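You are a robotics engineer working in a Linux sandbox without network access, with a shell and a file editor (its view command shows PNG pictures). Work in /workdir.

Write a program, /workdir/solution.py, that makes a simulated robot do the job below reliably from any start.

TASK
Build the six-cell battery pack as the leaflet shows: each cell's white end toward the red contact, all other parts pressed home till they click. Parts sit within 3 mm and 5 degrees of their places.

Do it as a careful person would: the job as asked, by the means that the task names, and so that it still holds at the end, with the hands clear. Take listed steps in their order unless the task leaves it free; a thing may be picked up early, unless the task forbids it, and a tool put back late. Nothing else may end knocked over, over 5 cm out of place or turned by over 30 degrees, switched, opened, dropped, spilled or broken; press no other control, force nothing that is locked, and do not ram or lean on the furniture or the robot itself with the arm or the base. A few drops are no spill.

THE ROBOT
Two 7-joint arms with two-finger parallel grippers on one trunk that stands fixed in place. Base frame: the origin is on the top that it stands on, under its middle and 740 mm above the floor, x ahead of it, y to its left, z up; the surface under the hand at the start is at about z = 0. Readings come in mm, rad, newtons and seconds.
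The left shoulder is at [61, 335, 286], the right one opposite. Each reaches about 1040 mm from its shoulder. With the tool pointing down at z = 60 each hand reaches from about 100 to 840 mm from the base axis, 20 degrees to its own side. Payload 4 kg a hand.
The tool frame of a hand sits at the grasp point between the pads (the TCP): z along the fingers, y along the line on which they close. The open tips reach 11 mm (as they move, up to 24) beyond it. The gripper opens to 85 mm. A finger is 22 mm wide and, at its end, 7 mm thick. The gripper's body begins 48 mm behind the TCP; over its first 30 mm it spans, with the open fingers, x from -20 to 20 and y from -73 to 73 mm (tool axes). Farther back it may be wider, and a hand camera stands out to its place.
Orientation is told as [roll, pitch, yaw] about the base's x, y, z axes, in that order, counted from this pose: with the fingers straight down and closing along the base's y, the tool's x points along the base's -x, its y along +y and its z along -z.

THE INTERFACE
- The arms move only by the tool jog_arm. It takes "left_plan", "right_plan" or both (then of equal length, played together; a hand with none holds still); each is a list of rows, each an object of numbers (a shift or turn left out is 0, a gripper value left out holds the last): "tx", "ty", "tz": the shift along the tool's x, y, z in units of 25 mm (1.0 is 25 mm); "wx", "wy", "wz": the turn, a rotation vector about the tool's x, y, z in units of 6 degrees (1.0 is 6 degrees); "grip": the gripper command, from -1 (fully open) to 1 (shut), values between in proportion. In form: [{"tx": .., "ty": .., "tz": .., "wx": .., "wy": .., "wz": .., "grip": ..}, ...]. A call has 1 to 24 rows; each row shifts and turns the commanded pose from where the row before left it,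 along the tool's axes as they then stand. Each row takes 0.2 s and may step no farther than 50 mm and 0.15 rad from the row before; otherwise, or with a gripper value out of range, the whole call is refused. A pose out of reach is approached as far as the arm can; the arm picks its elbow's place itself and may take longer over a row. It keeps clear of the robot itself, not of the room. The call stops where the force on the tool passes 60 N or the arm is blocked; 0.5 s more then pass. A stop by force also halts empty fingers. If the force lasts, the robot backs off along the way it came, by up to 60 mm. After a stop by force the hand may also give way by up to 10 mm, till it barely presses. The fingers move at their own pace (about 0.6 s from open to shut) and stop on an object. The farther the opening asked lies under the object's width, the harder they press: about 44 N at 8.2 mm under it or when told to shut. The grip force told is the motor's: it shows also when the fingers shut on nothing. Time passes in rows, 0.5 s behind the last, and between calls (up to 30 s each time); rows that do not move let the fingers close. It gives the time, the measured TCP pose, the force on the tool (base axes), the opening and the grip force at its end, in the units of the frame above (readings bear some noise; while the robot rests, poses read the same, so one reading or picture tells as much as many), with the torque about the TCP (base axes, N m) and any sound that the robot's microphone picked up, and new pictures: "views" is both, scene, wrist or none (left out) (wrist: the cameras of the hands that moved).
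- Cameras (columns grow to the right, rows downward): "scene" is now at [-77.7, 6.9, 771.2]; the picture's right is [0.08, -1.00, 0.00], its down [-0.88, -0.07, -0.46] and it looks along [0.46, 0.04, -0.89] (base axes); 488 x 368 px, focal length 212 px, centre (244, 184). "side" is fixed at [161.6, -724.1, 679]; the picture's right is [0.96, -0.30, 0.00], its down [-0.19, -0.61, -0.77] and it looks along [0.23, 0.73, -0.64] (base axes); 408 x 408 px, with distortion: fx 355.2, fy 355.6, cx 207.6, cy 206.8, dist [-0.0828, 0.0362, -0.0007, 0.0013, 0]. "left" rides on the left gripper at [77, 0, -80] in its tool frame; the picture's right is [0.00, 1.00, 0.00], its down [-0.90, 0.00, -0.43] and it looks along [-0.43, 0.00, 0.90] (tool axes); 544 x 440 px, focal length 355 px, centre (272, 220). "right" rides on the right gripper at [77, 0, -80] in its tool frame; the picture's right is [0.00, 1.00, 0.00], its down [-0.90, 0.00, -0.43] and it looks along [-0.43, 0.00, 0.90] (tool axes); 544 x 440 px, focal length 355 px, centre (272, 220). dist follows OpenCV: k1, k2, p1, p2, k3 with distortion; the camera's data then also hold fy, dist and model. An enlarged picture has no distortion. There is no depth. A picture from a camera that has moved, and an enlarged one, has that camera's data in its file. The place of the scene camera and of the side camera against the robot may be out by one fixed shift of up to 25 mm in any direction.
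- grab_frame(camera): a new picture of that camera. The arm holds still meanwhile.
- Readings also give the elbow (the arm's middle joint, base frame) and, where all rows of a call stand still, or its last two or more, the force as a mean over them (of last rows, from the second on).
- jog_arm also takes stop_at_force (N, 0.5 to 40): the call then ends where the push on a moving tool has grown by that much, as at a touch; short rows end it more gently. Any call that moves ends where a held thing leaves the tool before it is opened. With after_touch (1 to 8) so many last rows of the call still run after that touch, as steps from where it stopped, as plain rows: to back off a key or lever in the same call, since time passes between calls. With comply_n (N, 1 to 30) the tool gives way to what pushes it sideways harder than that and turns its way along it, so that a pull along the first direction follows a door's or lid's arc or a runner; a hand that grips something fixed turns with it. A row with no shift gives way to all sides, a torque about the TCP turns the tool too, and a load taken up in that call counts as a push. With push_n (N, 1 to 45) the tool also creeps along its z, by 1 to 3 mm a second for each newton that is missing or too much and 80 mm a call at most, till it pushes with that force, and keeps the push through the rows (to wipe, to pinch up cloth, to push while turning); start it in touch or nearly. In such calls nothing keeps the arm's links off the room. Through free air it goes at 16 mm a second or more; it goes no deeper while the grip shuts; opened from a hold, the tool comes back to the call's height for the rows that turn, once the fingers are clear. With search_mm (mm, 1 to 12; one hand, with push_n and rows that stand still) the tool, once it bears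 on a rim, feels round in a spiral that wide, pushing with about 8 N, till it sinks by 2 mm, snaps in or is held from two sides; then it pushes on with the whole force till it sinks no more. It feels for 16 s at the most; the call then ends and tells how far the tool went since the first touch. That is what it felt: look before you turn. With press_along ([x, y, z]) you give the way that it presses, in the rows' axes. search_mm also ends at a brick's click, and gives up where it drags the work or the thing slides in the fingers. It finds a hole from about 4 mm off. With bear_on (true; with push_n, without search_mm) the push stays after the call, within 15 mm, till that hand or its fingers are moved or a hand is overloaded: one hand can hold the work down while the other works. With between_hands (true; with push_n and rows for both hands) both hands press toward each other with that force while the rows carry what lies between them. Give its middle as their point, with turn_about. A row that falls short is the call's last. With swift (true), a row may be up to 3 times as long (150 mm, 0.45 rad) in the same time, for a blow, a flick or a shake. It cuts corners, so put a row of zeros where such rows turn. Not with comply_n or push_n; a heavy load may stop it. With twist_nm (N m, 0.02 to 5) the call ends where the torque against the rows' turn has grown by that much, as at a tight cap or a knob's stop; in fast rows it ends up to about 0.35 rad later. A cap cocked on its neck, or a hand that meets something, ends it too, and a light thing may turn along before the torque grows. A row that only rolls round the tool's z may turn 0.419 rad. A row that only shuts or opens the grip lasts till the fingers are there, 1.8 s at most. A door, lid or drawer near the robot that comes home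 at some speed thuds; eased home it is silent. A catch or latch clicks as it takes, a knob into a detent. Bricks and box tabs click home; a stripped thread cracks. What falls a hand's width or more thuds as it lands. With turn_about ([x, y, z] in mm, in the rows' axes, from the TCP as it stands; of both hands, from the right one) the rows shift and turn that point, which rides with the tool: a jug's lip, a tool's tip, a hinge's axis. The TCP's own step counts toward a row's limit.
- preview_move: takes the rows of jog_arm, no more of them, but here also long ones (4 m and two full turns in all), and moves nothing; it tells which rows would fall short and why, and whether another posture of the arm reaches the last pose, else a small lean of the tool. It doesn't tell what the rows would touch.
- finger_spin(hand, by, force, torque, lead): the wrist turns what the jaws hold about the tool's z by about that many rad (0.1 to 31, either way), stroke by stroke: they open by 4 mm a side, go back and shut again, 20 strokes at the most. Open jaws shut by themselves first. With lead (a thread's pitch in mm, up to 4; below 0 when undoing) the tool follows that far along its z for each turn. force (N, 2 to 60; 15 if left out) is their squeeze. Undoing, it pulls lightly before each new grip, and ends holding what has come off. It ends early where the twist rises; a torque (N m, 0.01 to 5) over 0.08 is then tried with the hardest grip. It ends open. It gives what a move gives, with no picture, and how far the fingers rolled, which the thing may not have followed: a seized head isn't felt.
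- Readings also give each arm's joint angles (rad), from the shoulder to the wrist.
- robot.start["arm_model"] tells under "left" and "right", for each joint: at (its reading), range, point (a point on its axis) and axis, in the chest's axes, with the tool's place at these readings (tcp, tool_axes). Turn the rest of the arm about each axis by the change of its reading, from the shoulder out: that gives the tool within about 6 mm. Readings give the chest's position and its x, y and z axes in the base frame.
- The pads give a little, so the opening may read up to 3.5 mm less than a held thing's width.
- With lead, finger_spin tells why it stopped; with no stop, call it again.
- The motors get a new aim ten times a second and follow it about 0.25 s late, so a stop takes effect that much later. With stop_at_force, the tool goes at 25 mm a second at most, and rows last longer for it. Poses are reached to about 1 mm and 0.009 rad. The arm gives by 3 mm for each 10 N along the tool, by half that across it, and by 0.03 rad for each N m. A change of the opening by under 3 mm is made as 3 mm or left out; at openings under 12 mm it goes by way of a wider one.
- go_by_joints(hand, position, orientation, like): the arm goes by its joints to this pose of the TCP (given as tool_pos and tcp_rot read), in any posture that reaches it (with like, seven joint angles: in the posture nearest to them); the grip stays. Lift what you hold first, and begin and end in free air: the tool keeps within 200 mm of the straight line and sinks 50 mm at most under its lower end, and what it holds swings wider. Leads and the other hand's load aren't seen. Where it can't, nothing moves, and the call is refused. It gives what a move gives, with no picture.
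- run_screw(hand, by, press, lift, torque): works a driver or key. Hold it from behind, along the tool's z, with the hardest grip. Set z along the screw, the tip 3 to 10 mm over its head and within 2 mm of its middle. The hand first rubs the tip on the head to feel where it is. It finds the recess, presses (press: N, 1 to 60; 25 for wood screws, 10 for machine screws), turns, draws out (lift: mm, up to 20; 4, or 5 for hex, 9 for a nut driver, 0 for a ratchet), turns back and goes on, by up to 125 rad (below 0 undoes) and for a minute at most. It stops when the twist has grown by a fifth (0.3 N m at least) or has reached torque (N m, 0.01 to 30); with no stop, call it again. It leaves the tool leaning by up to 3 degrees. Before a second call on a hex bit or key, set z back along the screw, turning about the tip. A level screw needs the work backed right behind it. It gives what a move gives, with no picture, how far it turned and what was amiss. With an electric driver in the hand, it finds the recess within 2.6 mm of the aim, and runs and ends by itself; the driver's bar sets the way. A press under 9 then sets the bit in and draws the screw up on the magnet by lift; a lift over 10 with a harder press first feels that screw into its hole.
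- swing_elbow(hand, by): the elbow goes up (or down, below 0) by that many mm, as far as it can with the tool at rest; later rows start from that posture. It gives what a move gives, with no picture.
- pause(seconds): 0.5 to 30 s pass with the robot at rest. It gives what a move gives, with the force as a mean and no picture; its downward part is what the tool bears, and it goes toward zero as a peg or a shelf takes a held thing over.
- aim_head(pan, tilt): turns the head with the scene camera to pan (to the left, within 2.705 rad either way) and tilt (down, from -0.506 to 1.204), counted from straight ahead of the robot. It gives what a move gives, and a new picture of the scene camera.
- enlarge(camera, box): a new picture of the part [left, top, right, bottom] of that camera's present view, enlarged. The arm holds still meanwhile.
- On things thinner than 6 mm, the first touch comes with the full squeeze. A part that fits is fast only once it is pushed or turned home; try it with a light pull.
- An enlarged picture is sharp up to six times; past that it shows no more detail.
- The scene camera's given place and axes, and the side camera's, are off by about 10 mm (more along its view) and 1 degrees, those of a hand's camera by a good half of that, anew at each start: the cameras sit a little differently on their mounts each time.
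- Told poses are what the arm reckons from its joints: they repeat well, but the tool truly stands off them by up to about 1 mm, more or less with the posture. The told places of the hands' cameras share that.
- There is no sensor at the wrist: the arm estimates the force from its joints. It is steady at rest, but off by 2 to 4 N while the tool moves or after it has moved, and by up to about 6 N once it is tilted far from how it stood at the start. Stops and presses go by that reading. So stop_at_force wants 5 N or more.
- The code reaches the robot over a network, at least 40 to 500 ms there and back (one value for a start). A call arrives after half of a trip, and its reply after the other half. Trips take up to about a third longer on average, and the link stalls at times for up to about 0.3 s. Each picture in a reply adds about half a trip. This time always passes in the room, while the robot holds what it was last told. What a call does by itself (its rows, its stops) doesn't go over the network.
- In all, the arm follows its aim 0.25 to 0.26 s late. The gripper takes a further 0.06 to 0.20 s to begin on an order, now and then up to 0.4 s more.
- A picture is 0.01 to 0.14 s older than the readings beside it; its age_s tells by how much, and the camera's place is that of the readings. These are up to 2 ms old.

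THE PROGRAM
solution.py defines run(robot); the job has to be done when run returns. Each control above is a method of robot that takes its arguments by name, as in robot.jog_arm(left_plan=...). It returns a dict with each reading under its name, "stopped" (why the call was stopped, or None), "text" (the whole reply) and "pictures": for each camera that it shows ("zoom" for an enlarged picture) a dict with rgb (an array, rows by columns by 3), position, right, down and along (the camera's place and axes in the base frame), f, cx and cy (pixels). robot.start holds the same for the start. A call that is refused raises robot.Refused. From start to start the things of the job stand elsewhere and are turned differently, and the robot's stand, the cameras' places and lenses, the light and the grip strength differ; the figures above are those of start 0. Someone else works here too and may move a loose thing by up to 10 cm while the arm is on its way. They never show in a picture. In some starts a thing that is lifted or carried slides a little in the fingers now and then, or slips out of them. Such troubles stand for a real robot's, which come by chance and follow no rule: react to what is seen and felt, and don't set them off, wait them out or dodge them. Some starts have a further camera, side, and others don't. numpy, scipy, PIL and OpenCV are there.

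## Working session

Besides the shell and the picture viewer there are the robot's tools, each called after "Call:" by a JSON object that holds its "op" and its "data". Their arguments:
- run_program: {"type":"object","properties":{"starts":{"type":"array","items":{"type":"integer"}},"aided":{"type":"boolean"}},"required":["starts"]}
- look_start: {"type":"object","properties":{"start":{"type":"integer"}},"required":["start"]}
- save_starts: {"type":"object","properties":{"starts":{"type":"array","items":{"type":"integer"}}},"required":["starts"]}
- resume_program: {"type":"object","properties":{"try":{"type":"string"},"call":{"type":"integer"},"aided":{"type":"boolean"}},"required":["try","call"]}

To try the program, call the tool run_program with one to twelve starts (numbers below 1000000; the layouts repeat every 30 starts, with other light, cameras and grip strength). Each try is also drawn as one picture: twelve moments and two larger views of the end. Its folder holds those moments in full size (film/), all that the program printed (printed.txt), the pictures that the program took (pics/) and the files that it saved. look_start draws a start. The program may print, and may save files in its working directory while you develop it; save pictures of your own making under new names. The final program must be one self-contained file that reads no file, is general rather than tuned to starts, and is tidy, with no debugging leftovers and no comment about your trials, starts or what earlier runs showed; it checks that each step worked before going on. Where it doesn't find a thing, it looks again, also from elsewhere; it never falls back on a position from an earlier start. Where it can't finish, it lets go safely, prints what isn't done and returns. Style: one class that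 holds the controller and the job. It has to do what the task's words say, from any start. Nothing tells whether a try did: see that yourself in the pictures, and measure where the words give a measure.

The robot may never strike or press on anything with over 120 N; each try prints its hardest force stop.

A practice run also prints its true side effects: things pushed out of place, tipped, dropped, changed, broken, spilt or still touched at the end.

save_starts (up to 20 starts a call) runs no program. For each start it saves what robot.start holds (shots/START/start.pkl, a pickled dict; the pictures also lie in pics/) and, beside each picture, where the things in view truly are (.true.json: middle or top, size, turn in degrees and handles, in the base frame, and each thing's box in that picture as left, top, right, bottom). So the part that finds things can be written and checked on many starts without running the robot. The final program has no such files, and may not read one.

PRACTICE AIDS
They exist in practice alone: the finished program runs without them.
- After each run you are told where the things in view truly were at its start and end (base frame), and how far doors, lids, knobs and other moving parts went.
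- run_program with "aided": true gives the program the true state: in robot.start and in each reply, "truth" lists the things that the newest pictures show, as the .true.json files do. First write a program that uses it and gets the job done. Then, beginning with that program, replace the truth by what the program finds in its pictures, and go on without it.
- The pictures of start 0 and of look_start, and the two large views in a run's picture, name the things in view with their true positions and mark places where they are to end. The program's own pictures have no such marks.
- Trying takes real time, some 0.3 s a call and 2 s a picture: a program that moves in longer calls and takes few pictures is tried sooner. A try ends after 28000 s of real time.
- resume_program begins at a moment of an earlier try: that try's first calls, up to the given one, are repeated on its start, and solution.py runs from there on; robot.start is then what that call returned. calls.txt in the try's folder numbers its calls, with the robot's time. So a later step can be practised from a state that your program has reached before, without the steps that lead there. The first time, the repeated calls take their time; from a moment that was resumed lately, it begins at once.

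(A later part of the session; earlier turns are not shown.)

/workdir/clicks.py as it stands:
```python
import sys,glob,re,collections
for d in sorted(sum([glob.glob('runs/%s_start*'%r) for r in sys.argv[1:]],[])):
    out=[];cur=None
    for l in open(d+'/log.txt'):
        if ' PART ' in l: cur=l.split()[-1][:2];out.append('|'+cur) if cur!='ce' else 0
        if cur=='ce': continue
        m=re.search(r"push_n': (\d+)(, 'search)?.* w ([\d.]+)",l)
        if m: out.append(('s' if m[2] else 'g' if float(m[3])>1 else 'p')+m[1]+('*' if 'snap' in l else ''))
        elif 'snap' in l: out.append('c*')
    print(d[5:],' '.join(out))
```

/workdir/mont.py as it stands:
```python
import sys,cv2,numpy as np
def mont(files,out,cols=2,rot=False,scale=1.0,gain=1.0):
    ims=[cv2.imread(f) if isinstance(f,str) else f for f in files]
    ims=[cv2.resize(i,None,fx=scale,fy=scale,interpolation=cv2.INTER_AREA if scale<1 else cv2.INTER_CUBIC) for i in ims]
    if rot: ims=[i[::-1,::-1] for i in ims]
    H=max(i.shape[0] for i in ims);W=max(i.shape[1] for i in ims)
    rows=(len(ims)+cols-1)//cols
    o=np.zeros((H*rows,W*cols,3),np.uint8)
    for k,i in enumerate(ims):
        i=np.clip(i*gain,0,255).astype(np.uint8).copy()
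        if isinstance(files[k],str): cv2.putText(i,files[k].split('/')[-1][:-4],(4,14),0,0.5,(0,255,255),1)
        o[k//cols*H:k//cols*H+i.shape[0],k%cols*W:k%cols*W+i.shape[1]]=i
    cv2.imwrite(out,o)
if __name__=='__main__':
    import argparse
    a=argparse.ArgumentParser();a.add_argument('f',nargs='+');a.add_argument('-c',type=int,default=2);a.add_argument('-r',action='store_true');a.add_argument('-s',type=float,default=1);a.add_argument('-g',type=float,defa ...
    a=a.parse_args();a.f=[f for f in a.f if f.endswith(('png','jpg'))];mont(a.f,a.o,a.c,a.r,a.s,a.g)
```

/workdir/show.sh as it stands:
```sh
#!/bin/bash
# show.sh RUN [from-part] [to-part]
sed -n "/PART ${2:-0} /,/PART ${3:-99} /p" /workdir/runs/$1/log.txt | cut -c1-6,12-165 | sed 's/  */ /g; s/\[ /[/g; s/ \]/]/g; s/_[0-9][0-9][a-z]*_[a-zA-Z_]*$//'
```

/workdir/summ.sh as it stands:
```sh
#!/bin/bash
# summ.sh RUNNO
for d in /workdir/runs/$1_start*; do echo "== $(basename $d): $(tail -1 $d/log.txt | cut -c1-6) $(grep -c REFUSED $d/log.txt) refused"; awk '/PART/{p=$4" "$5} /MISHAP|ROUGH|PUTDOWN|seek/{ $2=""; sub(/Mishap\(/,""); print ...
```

Call:
{"op": "run_program", "data": {"starts": [13,30,40,41,45,47,49,50]}}

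```text
start 13: the program ran to its end; ended at 1813 s after 875 calls; force stops 0; side effects: none; picture: runs/028_start13/film.png
truly, at the start (base frame, mm): lithium cell middle [356.0, 320.0, 17.0], turned -102.0 degrees; lithium cell middle [403.0, 309.0, 17.0], turned 78.0 degrees; lithium cell middle [450.0, 299.0, 17.0], turned -102.0 degrees; lithium cell middle [336.0, 230.0, 17.0], turned 78.0 degrees; lithium cell middle [383.0, 220.0, 17.0], turned 78.0 degrees; lithium cell middle [430.0, 209.0, 17.0], turned -102.0 degrees; blue contact bridge middle [163.0, -235.0, 3.0], turned -13.0 degrees; red contact bridge middle [136.0, -58.0, 3.0], turned 50.0 degrees; white contact bridge middle [266.0, -371.0, 3.0], turned -177.0 degrees; white contact bridge middle [184.0, -341.0, 3.0], turned 93.0 degrees; protection board middle [507.0, -9.0, 4.0], turned 90.0 degrees; yellow fuse middle [451.0, -224.0, 3.0], turned 68.0 degrees; white thermal switch middle [445.0, -69.0, 9.0], turned 170.0 degrees; battery lid middle [255.0, -42.0, 7.0], turned -89.0 degrees; locking pin middle [138.0, -114.0, 7.0], turned 51.0 degrees; locking pin middle [500.0, -284.0, 7.0], turned 37.0 degrees
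truly, at the end (base frame, mm): lithium cell middle [352.0, -108.0, 22.0], turned -90.0 degrees; lithium cell middle [387.0, -108.0, 22.0], turned -90.0 degrees; lithium cell middle [353.0, -37.0, 22.0], turned -90.0 degrees; lithium cell middle [386.0, -36.0, 22.0], turned -90.0 degrees; lithium cell middle [387.0, 37.0, 22.0], turned -90.0 degrees; lithium cell middle [352.0, 36.0, 22.0], turned -91.0 degrees; blue contact bridge middle [369.0, 72.0, 23.0], turned 89.0 degrees; red contact bridge middle [369.0, -144.0, 23.0], turned 90.0 degrees; white contact bridge middle [369.0, -72.0, 23.0], turned -90.0 degrees; white contact bridge middle [369.0, 0.0, 23.0], turned 90.0 degrees; protection board middle [369.0, -36.0, 31.0], turned -90.0 degrees; yellow fuse middle [369.0, -155.0, 23.0], turned -90.0 degrees; white thermal switch middle [369.0, 84.0, 23.0], turned 90.0 degrees; battery lid middle [369.0, -36.0, 29.0], turned -90.0 degrees; locking pin middle [369.0, 95.0, 34.0], turned 84.0 degrees; locking pin middle [369.0, -167.0, 34.0], turned -78.0 degrees
16 placed; white bridge: it found no way there; nothing moved; The pack is built. real 1276

start 30: the program ran to its end; ended at 1653 s after 881 calls; force stops 0; side effects: none; picture: runs/028_start30/film.png
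truly, at the start (base frame, mm): lithium cell middle [288.0, 392.0, 17.0], turned -100.0 degrees; lithium cell middle [336.0, 383.0, 17.0], turned 80.0 degrees; lithium cell middle [383.0, 375.0, 17.0], turned -100.0 degrees; lithium cell middle [272.0, 301.0, 17.0], turned 80.0 degrees; lithium cell middle [319.0, 293.0, 17.0], turned 80.0 degrees; lithium cell middle [366.0, 284.0, 17.0], turned -100.0 degrees; blue contact bridge middle [566.0, -324.0, 3.0], turned -169.0 degrees; red contact bridge middle [582.0, -256.0, 3.0], turned 129.0 degrees; white contact bridge middle [210.0, -235.0, 3.0], turned 169.0 degrees; white contact bridge middle [286.0, -267.0, 3.0], turned 91.0 degrees; protection board middle [556.0, 43.0, 4.0], turned -90.0 degrees; yellow fuse middle [190.0, 93.0, 3.0], turned -97.0 degrees; white thermal switch middle [294.0, -321.0, 3.0], turned -170.0 degrees; battery lid middle [314.0, 4.0, 7.0], turned -87.0 degrees; locking pin middle [513.0, -196.0, 7.0], turned 152.0 degrees; battery shell middle [420.0, 15.0, 21.0], turned -90.0 degrees
truly, at the end (base frame, mm): lithium cell middle [403.0, 15.0, 22.0], turned -90.0 degrees; lithium cell middle [402.0, 86.0, 22.0], turned -90.0 degrees; lithium cell middle [402.0, -58.0, 22.0], turned -90.0 degrees; lithium cell middle [437.0, 86.0, 22.0], turned -90.0 degrees; lithium cell middle [437.0, 15.0, 22.0], turned -90.0 degrees; lithium cell middle [437.0, -58.0, 22.0], turned -90.0 degrees; blue contact bridge middle [420.0, 122.0, 23.0], turned -90.0 degrees; red contact bridge middle [419.0, -94.0, 23.0], turned -90.0 degrees; white contact bridge middle [420.0, 50.0, 23.0], turned 89.0 degrees; white contact bridge middle [420.0, -22.0, 23.0], turned 90.0 degrees; protection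 board middle [420.0, 14.0, 31.0], turned -90.0 degrees; yellow fuse middle [419.0, -105.0, 23.0], turned 90.0 degrees; white thermal switch middle [420.0, 134.0, 23.0], turned -90.0 degrees; battery lid middle [420.0, 14.0, 29.0], turned -90.0 degrees; locking pin middle [419.0, -117.0, 34.0], turned -73.0 degrees; locking pin middle [420.0, 145.0, 34.0], turned 159.0 degrees
16 placed; cell: it slipped out of the fingers; board: the fingers did not get hold of it; The pack is built. real 1222

start 40: the program ran to its end; ended at 1625 s after 920 calls; force stops 0; side effects: none; picture: runs/028_start40/film.png
truly, at the start (base frame, mm): lithium cell middle [367.0, 320.0, 17.0], turned -116.0 degrees; lithium cell middle [410.0, 299.0, 17.0], turned 64.0 degrees; lithium cell middle [453.0, 278.0, 17.0], turned -116.0 degrees; lithium cell middle [326.0, 238.0, 17.0], turned 64.0 degrees; lithium cell middle [370.0, 217.0, 17.0], turned 64.0 degrees; lithium cell middle [413.0, 196.0, 17.0], turned -116.0 degrees; blue contact bridge middle [617.0, -317.0, 3.0], turned 118.0 degrees; red contact bridge middle [526.0, -205.0, 3.0], turned 111.0 degrees; white contact bridge middle [320.0, -33.0, 3.0], turned -179.0 degrees; white contact bridge middle [288.0, -159.0, 3.0], turned 91.0 degrees; protection board middle [523.0, 10.0, 21.0], turned -99.0 degrees; white thermal switch middle [329.0, -101.0, 3.0], turned -20.0 degrees; battery lid middle [150.0, 16.0, 7.0], turned -80.0 degrees; locking pin middle [545.0, -254.0, 7.0], turned 7.0 degrees; locking pin middle [542.0, -309.0, 7.0], turned -68.0 degrees; contact block middle [405.0, -315.0, 8.0], turned -90.0 degrees
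truly, at the end (base frame, mm): lithium cell middle [437.0, -34.0, 22.0], turned -90.0 degrees; lithium cell middle [403.0, -34.0, 22.0], turned -90.0 degrees; lithium cell middle [402.0, -106.0, 22.0], turned -90.0 degrees; lithium cell middle [436.0, -106.0, 22.0], turned -90.0 degrees; lithium cell middle [402.0, 38.0, 22.0], turned -90.0 degrees; lithium cell middle [437.0, 38.0, 22.0], turned -90.0 degrees; blue contact bridge middle [419.0, 74.0, 23.0], turned -90.0 degrees; red contact bridge middle [419.0, -142.0, 23.0], turned -90.0 degrees; white contact bridge middle [419.0, -70.0, 23.0], turned 90.0 degrees; white contact bridge middle [419.0, 2.0, 23.0], turned -90.0 degrees; protection board middle [419.0, -34.0, 31.0], turned 90.0 degrees; white thermal switch middle [419.0, 85.0, 23.0], turned -90.0 degrees; battery lid middle [419.0, -34.0, 29.0], turned -90.0 degrees; locking pin middle [419.0, -165.0, 35.0], turned 47.0 degrees; locking pin middle [419.0, 97.0, 34.0], turned 166.0 degrees; yellow caddy handle middle [335.0, -545.0, 10.0], turned -94.0 degrees
16 placed; white bridge: it slipped out of the fingers; cell: it slipped out of the fingers; pin: it slipped out of the fingers; The pack is built. real 1173

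start 41: the program ran to its end; ended at 1599 s after 877 calls; force stops 0; side effects: none; picture: runs/028_start41/film.png
truly, at the start (base frame, mm): lithium cell middle [252.0, 443.0, 17.0], turned -74.0 degrees; lithium cell middle [298.0, 457.0, 17.0], turned 106.0 degrees; lithium cell middle [344.0, 470.0, 17.0], turned -74.0 degrees; lithium cell middle [277.0, 355.0, 17.0], turned 106.0 degrees; lithium cell middle [323.0, 368.0, 17.0], turned 106.0 degrees; lithium cell middle [369.0, 382.0, 17.0], turned -74.0 degrees; blue contact bridge middle [611.0, -181.0, 3.0], turned -100.0 degrees; red contact bridge middle [273.0, -200.0, 3.0], turned -27.0 degrees; white contact bridge middle [523.0, -49.0, 3.0], turned 122.0 degrees; white contact bridge middle [538.0, -124.0, 3.0], turned -79.0 degrees; protection board middle [495.0, 169.0, 9.0], turned -98.0 degrees; yellow fuse middle [206.0, -137.0, 3.0], turned -25.0 degrees; white thermal switch middle [486.0, -116.0, 3.0], turned 173.0 degrees; battery lid middle [186.0, 37.0, 7.0], turned 139.0 degrees; locking pin middle [544.0, -183.0, 7.0], turned -71.0 degrees; contact block middle [405.0, -165.0, 8.0], turned -90.0 degrees
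truly, at the end (base frame, mm): lithium cell middle [402.0, 115.0, 22.0], turned -90.0 degrees; lithium cell middle [402.0, 187.0, 22.0], turned -90.0 degrees; lithium cell middle [402.0, 43.0, 22.0], turned -90.0 degrees; lithium cell middle [437.0, 115.0, 22.0], turned -90.0 degrees; lithium cell middle [437.0, 44.0, 22.0], turned -90.0 degrees; lithium cell middle [437.0, 187.0, 22.0], turned -90.0 degrees; blue contact bridge middle [419.0, 224.0, 23.0], turned -90.0 degrees; red contact bridge middle [419.0, 8.0, 23.0], turned 90.0 degrees; white contact bridge middle [419.0, 80.0, 23.0], turned 90.0 degrees; white contact bridge middle [419.0, 152.0, 23.0], turned 91.0 degrees; protection board middle [419.0, 116.0, 31.0], turned 90.0 degrees; yellow fuse middle [419.0, -4.0, 23.0], turned 90.0 degrees; white thermal switch middle [419.0, 235.0, 23.0], turned 90.0 degrees; battery lid middle [419.0, 116.0, 29.0], turned -90.0 degrees; locking pin middle [420.0, -16.0, 34.0], turned 156.0 degrees; locking pin middle [419.0, 247.0, 34.0], turned 64.0 degrees
16 placed; yellow fuse: it slipped out of the fingers; yellow fuse: it slipped out of the fingers; The pack is built. real 1171

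start 45: the program ran to its end; ended at 1680 s after 880 calls; force stops 0; side effects: none; picture: runs/028_start45/film.png
truly, at the start (base frame, mm): lithium cell middle [272.0, 375.0, 17.0], turned -129.0 degrees; lithium cell middle [309.0, 345.0, 17.0], turned 51.0 degrees; lithium cell middle [347.0, 315.0, 17.0], turned -129.0 degrees; lithium cell middle [214.0, 304.0, 17.0], turned 51.0 degrees; lithium cell middle [251.0, 274.0, 17.0], turned 51.0 degrees; lithium cell middle [289.0, 243.0, 17.0], turned -129.0 degrees; blue contact bridge middle [460.0, -156.0, 3.0], turned -104.0 degrees; red contact bridge middle [356.0, -160.0, 3.0], turned 65.0 degrees; white contact bridge middle [623.0, -244.0, 3.0], turned 55.0 degrees; white contact bridge middle [312.0, -44.0, 3.0], turned -145.0 degrees; protection board middle [558.0, -79.0, 4.0], turned -86.0 degrees; yellow fuse middle [553.0, -230.0, 3.0], turned 17.0 degrees; white thermal switch middle [209.0, 83.0, 3.0], turned -165.0 degrees; battery lid middle [253.0, -187.0, 7.0], turned -82.0 degrees; locking pin middle [406.0, -172.0, 7.0], turned -104.0 degrees; locking pin middle [537.0, -322.0, 7.0], turned -142.0 degrees
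truly, at the end (base frame, mm): lithium cell middle [402.0, 87.0, 22.0], turned -90.0 degrees; lithium cell middle [437.0, 87.0, 22.0], turned -90.0 degrees; lithium cell middle [437.0, -56.0, 22.0], turned -90.0 degrees; lithium cell middle [403.0, -56.0, 22.0], turned -90.0 degrees; lithium cell middle [402.0, 16.0, 22.0], turned -90.0 degrees; lithium cell middle [437.0, 16.0, 22.0], turned -90.0 degrees; blue contact bridge middle [419.0, 124.0, 23.0], turned 89.0 degrees; red contact bridge middle [419.0, -92.0, 23.0], turned 90.0 degrees; white contact bridge middle [419.0, 52.0, 23.0], turned 89.0 degrees; white contact bridge middle [419.0, -20.0, 23.0], turned 91.0 degrees; protection board middle [419.0, 16.0, 31.0], turned 90.0 degrees; yellow fuse middle [419.0, -104.0, 23.0], turned 90.0 degrees; white thermal switch middle [419.0, 135.0, 23.0], turned 90.0 degrees; battery lid middle [419.0, 16.0, 29.0], turned -90.0 degrees; locking pin middle [419.0, -115.0, 34.0], turned 138.0 degrees; locking pin middle [419.0, 147.0, 34.0], turned 133.0 degrees
16 placed; board: the fingers did not get hold of it; The pack is built. real 1235

start 47: the program ran to its end; ended at 1796 s after 857 calls; force stops 0; side effects: none; picture: runs/028_start47/film.png
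truly, at the start (base frame, mm): lithium cell middle [261.0, 317.0, 17.0], turned -81.0 degrees; lithium cell middle [308.0, 324.0, 17.0], turned 99.0 degrees; lithium cell middle [356.0, 331.0, 17.0], turned -81.0 degrees; lithium cell middle [275.0, 226.0, 17.0], turned 99.0 degrees; lithium cell middle [322.0, 233.0, 17.0], turned 99.0 degrees; lithium cell middle [370.0, 240.0, 17.0], turned -81.0 degrees; blue contact bridge middle [476.0, -138.0, 9.0], turned 0.0 degrees; red contact bridge middle [590.0, -389.0, 3.0], turned 138.0 degrees; white contact bridge middle [253.0, -208.0, 3.0], turned 43.0 degrees; white contact bridge middle [327.0, -196.0, 3.0], turned 58.0 degrees; protection board middle [518.0, 66.0, 21.0], turned -92.0 degrees; yellow fuse middle [522.0, -132.0, 3.0], turned 6.0 degrees; white thermal switch middle [601.0, -327.0, 3.0], turned 0.0 degrees; battery lid middle [304.0, 4.0, 7.0], turned -81.0 degrees; locking pin middle [268.0, -381.0, 7.0], turned -173.0 degrees; locking pin middle [178.0, -82.0, 7.0], turned 146.0 degrees
truly, at the end (base frame, mm): lithium cell middle [435.0, 29.0, 24.0], turned -91.0 degrees; lithium cell middle [434.0, -43.0, 26.0], turned -91.0 degrees; lithium cell middle [399.0, -42.0, 26.0], turned -91.0 degrees; lithium cell middle [401.0, 29.0, 24.0], turned -91.0 degrees; lithium cell middle [398.0, -113.0, 28.0], turned -91.0 degrees; lithium cell middle [433.0, -114.0, 28.0], turned -91.0 degrees; blue contact bridge middle [419.0, 66.0, 24.0], turned 89.0 degrees; red contact bridge middle [415.0, -150.0, 29.0], turned -91.0 degrees; white contact bridge middle [416.0, -78.0, 27.0], turned 88.0 degrees; white contact bridge middle [418.0, -6.0, 26.0], turned 90.0 degrees; protection board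 middle [417.0, -42.0, 35.0], turned 89.0 degrees; yellow fuse middle [414.0, -162.0, 30.0], turned 89.0 degrees; white thermal switch middle [419.0, 77.0, 23.0], turned 89.0 degrees; battery lid middle [417.0, -42.0, 33.0], turned -91.0 degrees; locking pin middle [414.0, -173.0, 42.0], turned 74.0 degrees; locking pin middle [420.0, 89.0, 34.0], turned -94.0 degrees
16 placed; white bridge: it is not where it was; pin: it slipped out of the fingers; The pack is built. real 1316

start 49: the program ran to its end; ended at 1567 s after 842 calls; force stops 0; side effects: none; picture: runs/028_start49/film.png
truly, at the start (base frame, mm): lithium cell middle [352.0, 364.0, 17.0], turned -87.0 degrees; lithium cell middle [400.0, 366.0, 17.0], turned 93.0 degrees; lithium cell middle [448.0, 369.0, 17.0], turned -87.0 degrees; lithium cell middle [356.0, 272.0, 17.0], turned 93.0 degrees; lithium cell middle [404.0, 275.0, 17.0], turned 93.0 degrees; lithium cell middle [452.0, 277.0, 17.0], turned -87.0 degrees; blue contact bridge middle [179.0, -172.0, 3.0], turned 21.0 degrees; red contact bridge middle [358.0, -384.0, 3.0], turned -70.0 degrees; white contact bridge middle [434.0, 54.0, 3.0], turned 164.0 degrees; white contact bridge middle [526.0, -289.0, 3.0], turned 20.0 degrees; protection board middle [477.0, 2.0, 21.0], turned -89.0 degrees; yellow fuse middle [256.0, -24.0, 3.0], turned 48.0 degrees; white thermal switch middle [283.0, 109.0, 3.0], turned 92.0 degrees; battery lid middle [131.0, 83.0, 7.0], turned -85.0 degrees; locking pin middle [220.0, -116.0, 7.0], turned -151.0 degrees; locking pin middle [469.0, -183.0, 7.0], turned -171.0 degrees
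truly, at the end (base frame, mm): lithium cell middle [353.0, -58.0, 22.0], turned -90.0 degrees; lithium cell middle [352.0, 15.0, 22.0], turned -89.0 degrees; lithium cell middle [352.0, 86.0, 22.0], turned -90.0 degrees; lithium cell middle [387.0, 15.0, 22.0], turned -89.0 degrees; lithium cell middle [386.0, -58.0, 22.0], turned -90.0 degrees; lithium cell middle [386.0, 87.0, 22.0], turned -90.0 degrees; blue contact bridge middle [369.0, 122.0, 23.0], turned 90.0 degrees; red contact bridge middle [369.0, -94.0, 23.0], turned -90.0 degrees; white contact bridge middle [369.0, 50.0, 23.0], turned 90.0 degrees; white contact bridge middle [369.0, -22.0, 23.0], turned 90.0 degrees; protection board middle [369.0, 14.0, 31.0], turned 90.0 degrees; yellow fuse middle [369.0, -105.0, 23.0], turned -90.0 degrees; white thermal switch middle [369.0, 134.0, 23.0], turned -90.0 degrees; battery lid middle [369.0, 14.0, 29.0], turned -90.0 degrees; locking pin middle [369.0, 145.0, 34.0], turned -65.0 degrees; locking pin middle [369.0, -117.0, 34.0], turned 96.0 degrees
16 placed; blue bridge: it is not where it was; The pack is built. real 1155

start 50: the program ran to its end; ended at 1500 s after 861 calls; force stops 0; side effects: none; picture: runs/028_start50/film.png
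truly, at the start (base frame, mm): lithium cell middle [278.0, 358.0, 17.0], turned -80.0 degrees; lithium cell middle [325.0, 367.0, 17.0], turned 100.0 degrees; lithium cell middle [372.0, 375.0, 17.0], turned -80.0 degrees; lithium cell middle [294.0, 268.0, 17.0], turned 100.0 degrees; lithium cell middle [341.0, 276.0, 17.0], turned 100.0 degrees; lithium cell middle [388.0, 285.0, 17.0], turned -80.0 degrees; blue contact bridge middle [362.0, -375.0, 3.0], turned 14.0 degrees; red contact bridge middle [437.0, -371.0, 3.0], turned 69.0 degrees; white contact bridge middle [303.0, -119.0, 3.0], turned -17.0 degrees; white contact bridge middle [525.0, -204.0, 3.0], turned -81.0 degrees; protection board middle [459.0, -13.0, 21.0], turned -92.0 degrees; yellow fuse middle [473.0, -286.0, 3.0], turned -64.0 degrees; white thermal switch middle [251.0, -319.0, 3.0], turned 65.0 degrees; battery lid middle [188.0, -125.0, 7.0], turned -113.0 degrees; locking pin middle [457.0, -186.0, 7.0], turned -65.0 degrees; locking pin middle [166.0, -307.0, 7.0], turned -56.0 degrees
truly, at the end (base frame, mm): lithium cell middle [352.0, 86.0, 22.0], turned -90.0 degrees; lithium cell middle [352.0, -57.0, 22.0], turned -90.0 degrees; lithium cell middle [352.0, 14.0, 22.0], turned -90.0 degrees; lithium cell middle [387.0, 86.0, 22.0], turned -90.0 degrees; lithium cell middle [387.0, 14.0, 22.0], turned -90.0 degrees; lithium cell middle [387.0, -58.0, 22.0], turned -90.0 degrees; blue contact bridge middle [369.0, 122.0, 23.0], turned -90.0 degrees; red contact bridge middle [369.0, -94.0, 23.0], turned 90.0 degrees; white contact bridge middle [369.0, -22.0, 23.0], turned 89.0 degrees; white contact bridge middle [369.0, 50.0, 23.0], turned 90.0 degrees; protection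 board middle [369.0, 14.0, 31.0], turned 90.0 degrees; yellow fuse middle [369.0, -105.0, 23.0], turned -90.0 degrees; white thermal switch middle [369.0, 134.0, 23.0], turned -90.0 degrees; battery lid middle [369.0, 14.0, 29.0], turned -90.0 degrees; locking pin middle [369.0, -117.0, 34.0], turned -98.0 degrees; locking pin middle [369.0, 145.0, 34.0], turned -64.0 degrees
16 placed; pin: it slipped out of the fingers; The pack is built. real 1117
```

```bash
cd /workdir && ./summ.sh 028; python clicks.py 028; grep -E "PART|sight" runs/028_start47/log.txt | cut -c12-75 | sed 's/  */ /g' | tr '\n' ';' | cut -c1-2600
```

```text
== 028_start13: 1808.0 6 refused
 3 white 477.9 MISHAP 20 Refused('it found no way there; nothing moved')
 11 thermal 1226.0 PUTDOWN left
== 028_start30: 1647.9 1 refused
 6 cell 663.9 MISHAP 40 'it slipped out of the fingers')
 6 cell 689.1 seek 0 [ 273.8 295.3 16.7 -124.1 -108. 3.5] o041_06cel_seek
 10 board 1022.1 MISHAP 68 'the fingers did not get hold of it')
 15 pin 1549.0 seek 1 [ 269.9 -135.1 6.3 50.3 50.8 -68.7] o100_15pin_seek
== 028_start40: 1619.6 1 refused
 3 white 401.0 MISHAP 22 'it slipped out of the fingers')
 3 white 428.2 seek 0 [ 280.9 -140.9 4.2 -70. 61.7 78.8] o023_03bri_seek
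 7 cell 751.9 MISHAP 51 'it slipped out of the fingers')
 7 cell 775.0 seek 0 [453.9 278.6 18.6 -83.8 140.3 -25. ] o052_07cel_seek
 15 pin 1440.1 MISHAP 101 'it slipped out of the fingers')
 15 pin 1509.6 seek 0 [ 552.9 -279. 7.8 81.6 17. -74.8] o102_15pin_seek
== 028_start41: 1595.2 0 refused
 12 yellow 1082.6 MISHAP 79 'it slipped out of the fingers')
 12 yellow 1110.8 seek 0 [ 425.7 -120.7 19.2 -83.2 55.9 84.8] o080_12fus_seek
 12 yellow 1166.0 MISHAP 85 'it slipped out of the fingers')
 12 yellow 1196.5 seek 0 [ 411.6 -151.2 18.7 18.4 -80.5 24.3] o086_12fus_seek
== 028_start45: 1674.1 0 refused
 10 board 986.6 MISHAP 63 'the fingers did not get hold of it')
 12 yellow 1236.6 PUTDOWN right
 14 pin 1458.6 PUTDOWN left
== 028_start47: 1790.5 1 refused
 2 white 327.2 MISHAP 15 'it is not where it was')
 2 white 382.9 seek 1 [ 235.1 -133.8 5.3 -39.4 97. 27. ] o017_02bri_seek
 14 pin 1549.9 MISHAP 90 'it slipped out of the fingers')
 14 pin 1569.7 seek 0 [ 268.6 -383. 6.1 76.5 39.6 136.5] o091_14pin_seek
== 028_start49: 1561.5 1 refused
 1 blue 220.6 MISHAP 9 'it is not where it was')
 1 blue 259.2 seek 1 [ 99.8 -121.8 3.9 -14.9 85.2 19.9] o011_01bri_seek
 3 white 476.6 ROUGH left w 56.0 cost 8.4 tilt 0 tip [ 1.5 -0. -0. ] appr [ 1. -0. 
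 3 white 495.7 PUTDOWN left
== 028_start50: 1494.1 2 refused
 12 yellow 1087.9 PUTDOWN right
 15 pin 1379.6 MISHAP 96 'it slipped out of the fingers')
 15 pin 1403.4 seek 0 [ 166.6 -321.1 7. -116.8 22.6 63.3] o097_15pin_seek
028_start13 |br c* |br g18* |br g18* |br g18* |bo g18* |sw g18* |fu g18* |li g18* |pi g18 g30* |pi g18 g30*
028_start30 |br g18* |br g18* |br g18* |br g18* |bo g18* |sw g18* |fu g18* |li s12 g18 g30* |pi s12 g18 g30* |pi g18 g30*
028_start40 |br g18* |br g18* |br g18* |br g18* |bo g18* |sw g18* |fu g18* |li g18* |pi g18* |pi g18 g30*
028_start41 |br g18* |br g18* |br g18* |br g18* |bo g18* |sw c* |fu g18* |li s12 g18* |pi g18 g30* |pi g18 g30*
028_start45 |br g18* |br g18* |br g18* |br c* |bo g18* |sw g18* |fu s12 g18* |li g18 g30* |pi g18 g30* |pi g18 g30*
028_start47 |br g18* |br g18* |br g18* |br g18* |bo g18* |sw s12 g18* |fu g18* |li g18 g30* |pi g18 g30* |pi s12 g18 g30*
028_start49 |br g18* |br g18* |br g18* |br g18* |bo g18* |sw g18* |fu g18 g30* |li g18* |pi g18 g30* |pi g18*
028_start50 |br g18* |br g18* |br g18* |br g18* |bo g18* |sw g18* |fu g18* |li g18* |pi g18* |pi g18*
 PART 0 red bridge; sight l [ 0.6 0.3 -0.6] [-0. -0. -0.] (95 95 62) o006_00bri_; PART 1 blue bridge; sight l [-0.2 0.7 -0.3] [ 0. -0.2 -0. ] (83 83 82) o012_01b; PART 2 white bridge; sight r [-1.1 0.7 0. ] [ 0.1 -0.1 0. ] (79 78 77) o023_02b; PART 3 white bridge; sight r [-1.6 0.5 -0.1] [ 0. -0.1 0. ] (44 79 77) o029_03b; PART 4 cell; sight r [-0.9 -0.2 0.2] [ 0. -0.1 0.1] (72 73 72) o033_04c; sight r [-1.1 -0.5 0.2] [0. 0. 0.] (80 80 80) o034_04cel_sig; PART 5 cell; sight l [-0.2 -0.4 -0.4] [ 0. -0.1 0.1] (76 75 76) o039_05c; sight l [ 0.1 -0.5 -0.4] [ 0. -0.1 0. ] (79 79 78) o040_05c; PART 6 cell; sight l [-0.2 -0.4 -0.4] [ 0. -0.1 -0. ] (82 81 65) o045_06c; sight l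 [-0.2 -0.7 -0.6] [ 0. -0.1 -0. ] (81 82 68) o046_06c; PART 7 cell; sight r [-0.9 0.1 -0.1] [-0. -0.1 -0.1] (81 81 65) o051_07c; sight r [-0.8 0.3 0. ] [-0. -0.1 -0.1] (82 82 69) o052_07c; PART 8 cell; sight l [ 0. 0.1 -0.8] [ 0. -0.1 -0. ] (79 79 73) o057_08c; sight l [-0. -0. -0.5] [ 0. -0.1 -0. ] (86 86 86) o058_08c; PART 9 cell; sight r [-1. 0.1 0. ] [ 0. -0.1 -0.1] (71 72 72) o063_09c; sight r [-1.1 -0.1 -0.1] [ 0. -0.1 -0.1] (82 82 81) o064_09c; PART 10 board; sight l [ 0.3 -0.3 -0.6] [ 0. -0.2 -0. ] (84 83 77) o069_10b; PART 11 thermal switch; sight l [-0.3 0.1 -0.5] [ 0. -0. -0.] (89 89 45) o076_11swi_; PART 12 yellow fuse; sight r [-0.7 1.1 0. ] [-0.1 -0. 0. ] (81 81 57) o083_12f; PART 13 lid; sight l [-0.4 2.2 -0.8] [-0. -0.1 -0.1] (62 69 66) o087_13l; PART 14 pin; sight l [0.6 0.7 0. ] [ 0. 0. -0.] (93 100 67) o097_14pin_si; PART 15 pin; sight r [-0.5 -0.7 0.2] [ 0. -0. -0.] (46 45 42) o103_15pin_;
```

```bash
cd /workdir && ./show.sh 028_start47 13 99; cd runs/028_start47; python ../../mont.py o097*sight.jpg o099*locate.jpg o103*sight.jpg -c 1 -s 0.1 >/dev/null; ls o09[4-9]* o10*.jpg film | tr '\n' ' '
```

```text
1450.7 PART 13 lid
1463.9 relate [1.3 0.1 0.2]
1463.9 locate True [304.2 4.1 0.2 0. 0. -81.] moved [2.5 0.2] sup 1.00 like 0.77 o084
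1463.9 PICK left w 60.0 cost 0.3 tilt 0 tip [6. 0. 3.2] appr [0. 0. -1.]
1480.6 refit l [0.1 0.4 -0.] [-0. -0. -0.1] (100 100 100) o085
1486.1 shut l 60.1
1491.1 hold l w 60.0 slide 0.0 moved [0.2 -0. 0.2] [-0.2 -0.4 -0.] (91 91 90) o086
1491.1 INSERT left
1498.8 sight l [-0.4 2.2 -0.8] [-0. -0.1 -0.1] (62 69 66) o087
1507.2 cmd l {'push_n': 18} [418.9, -39.2, 44.8] F [1.9, -1.1, 17.8] w 60.1
1509.2 cmd l {'push_n': 30} [419.2, -39.1, 43.4] F [3.8, -2.7, 30.1] w 60.1 heard: snap
1515.8 inserted, click 1
1515.8 PART 14 pin
1533.8 locate True [269.5 -380.7 7.6 -5. 89.9 5.] moved [1.2 26.7] sup 0.91 like 0.73 o088
1533.8 PICK right w 5.0 cost 3.4 tilt 15 tip [2.6 0. -15.5] appr [0.97 0. -0.26]
1541.4 refit r [0.4 0.1 -0.] [-0. 0.1 0.2] (91 91 91) o089
1546.4 shut r 4.8
1547.8 cmd r [260.1, -381.2, 73.4] F [2.9, -0.1, 0.5] w 0.0 stopped in row 4 (right hand): the held thing left the tool;
1549.9 MISHAP 90 Mishap('it slipped out of the fingers') 
1569.7 seek 0 [268.6 -383. 6.1 76.5 39.6 136.5] o091
1582.0 locate True [270. -383.1 7.5 -7.7 89.8 7.7] moved [2. 144.3] sup 0.81 like 0.66 o092
1582.0 PICK right w 5.0 cost 5.2 tilt 15 tip [2.6 0. -15.5] appr [0.97 0. -0.26]
1591.0 refit r [-0.1 -0.2 0.] [-0. 0.1 -0.6] (90 90 90) o093
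1595.8 shut r 4.8
1600.4 hold r w 5.0 slide 0.0 moved [0.2 -0.5 0.1] [-0. 0.4 -0.2] (89 88 88) o094
1600.4 HANDOVER from right w 13.0 cost 5.6 tip [0. 0. 2.4] at [320. 161. 132.]
1624.2 refit l [0.3 0.1 -0.1] [1.4 0.4 -0.2] (86 86 87) o095
1630.0 shut l 12.7
1644.0 hold l w 12.5 slide 0.0 moved [0.3 -0.4 0.2] [0.2 0.8 -0.] (93 93 90) o096
1644.0 INSERT left
1657.6 sight l [0.6 0.7 0.] [0. 0. -0.] (93 100 67) o097
1660.2 cmd l [420.3, -165.8, 67.7] F [0.9, 1.2, 0.1] w 12.7 stopped in row 8 (left hand): the force on the tool changed 
1662.9 creep l False [-0.2 -0.7 -6.7 -0.1 -0.2 -0.2]
1662.9 cmd l {'push_n': 18} [419.1, -164.6, 65.6] F [3.0, -2.8, 15.3] w 12.7
1664.9 cmd l {'push_n': 30} [418.5, -164.1, 61.7] F [6.0, -8.2, 28.1] w 12.7 heard: snap
1668.4 cmd l [408.5, -159.7, 76.0] F [0.9, 0.7, -0.7] w 16.8 stopped in row 4 (left hand): the held thing left the tool; 
1671.7 inserted, click 1
1671.7 PART 15 pin
1691.5 locate True [180.3 -83. 6.5 26.7 87.1 -26.7] moved [2.2 10.8] sup 0.82 like 0.69 o098
1691.5 PICK left w 5.0 cost 2.2 tilt 0 tip [5.4 0. -13.5] appr [1. 0. 0.]
1700.6 refit l [-0.3 0. 0.] [0. 0. 0.1] (81 80 80) o099
1705.5 shut l 4.8
1710.3 hold l w 5.0 slide 0.0 moved [0.1 0.1 0.] [-0. -0.5 -0.2] (80 80 80) o100
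1710.3 HANDOVER from left w 13.0 cost 3.9 tip [0. 0. 1.6] at [320. -161. 81.]
1727.9 refit r [-0. 0.2 0.6] [-1. -0.3 -0.] (97 97 97) o101
1733.2 shut r 12.7
1748.8 hold r w 12.5 slide 0.0 moved [0.1 -0. 0.] [0. 0.6 0.] (96 96 88) o102
1748.8 INSERT right
1759.7 sight r [-0.5 -0.7 0.2] [0. -0. -0.] (46 45 42) o103
1762.2 cmd r [419.9, 96.5, 71.4] F [2.2, 1.3, 1.1] w 12.7 stopped in row 6 (right hand): the force on the tool changed
1764.2 creep r False [0.2 0.6 -10.7 0.1 0. 0.]
1764.2 cmd r {'push_n': 12, 'search_mm': 3} [419.3, 98.0, 67.3] F [2.0, 2.4, 7.4] w 12.7 the right tool went since the first touch: [-0.5, 1.6, -4.0]
1781.7 cmd r {'push_n': 18} [419.2, 97.6, 67.2] F [2.9, 2.5, 17.7] w 12.7
1783.7 cmd r {'push_n': 30} [418.6, 95.7, 61.9] F [5.8, 5.4, 27.2] w 12.7 heard: snap
1790.5 inserted, click 1
o094_14pin_hold.jpg o094_14pin_hold.pkl o095_14pin_refit.jpg o096_14pin_hold.jpg o096_14pin_hold.pkl o097_14pin_sight.jpg o098_15pin_locate.jpg o098_15pin_locate.pkl o099_15pin_refit.jpg o100_15pin_hold.jpg o101_15pin_refit.jpg o102_15pin_hold.jpg o103_15pin_sight.jpg  film: 00_0s.png 01_71s.png 02_128s.png 03_202s.png 04_287s.png 05_454s.png 06_625s.png 07_904s.png 08_1060s.png 09_1312s.png 10_1534s.png 11_1796s.png [ WARN:0@0.018] global loadsave.cpp:275 findDecoder imread_('o099*locate.jpg'): can't open/read file: check file path/integrity
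Traceback (most recent call last):
  File "/workdir/runs/028_start47/../../mont.py", line 17, in <module>
    a=a.parse_args();a.f=[f for f in a.f if f.endswith(('png','jpg'))];mont(a.f,a.o,a.c,a.r,a.s,a.g)
                                                                       ~~~~^^^^^^^^^^^^^^^^^^^^^^^^^
  File "/workdir/runs/028_start47/../../mont.py", line 4, in mont
    ims=[cv2.resize(i,None,fx=scale,fy=scale,interpolation=cv2.INTER_AREA if scale<1 else cv2.INTER_CUBIC) for i in ims]
         ~~~~~~~~~~^^^^^^^^^^^^^^^^^^^^^^^^^^^^^^^^^^^^^^^^^^^^^^^^^^^^^^^^^^^^^^^^^^^^^^^^^^^^^^^^^^^^^^^
cv2.error: OpenCV(4.12.0) /io/opencv/modules/imgproc/src/resize.cpp:4208: error: (-215:Assertion failed) !ssize.empty() in function 'resize'
```

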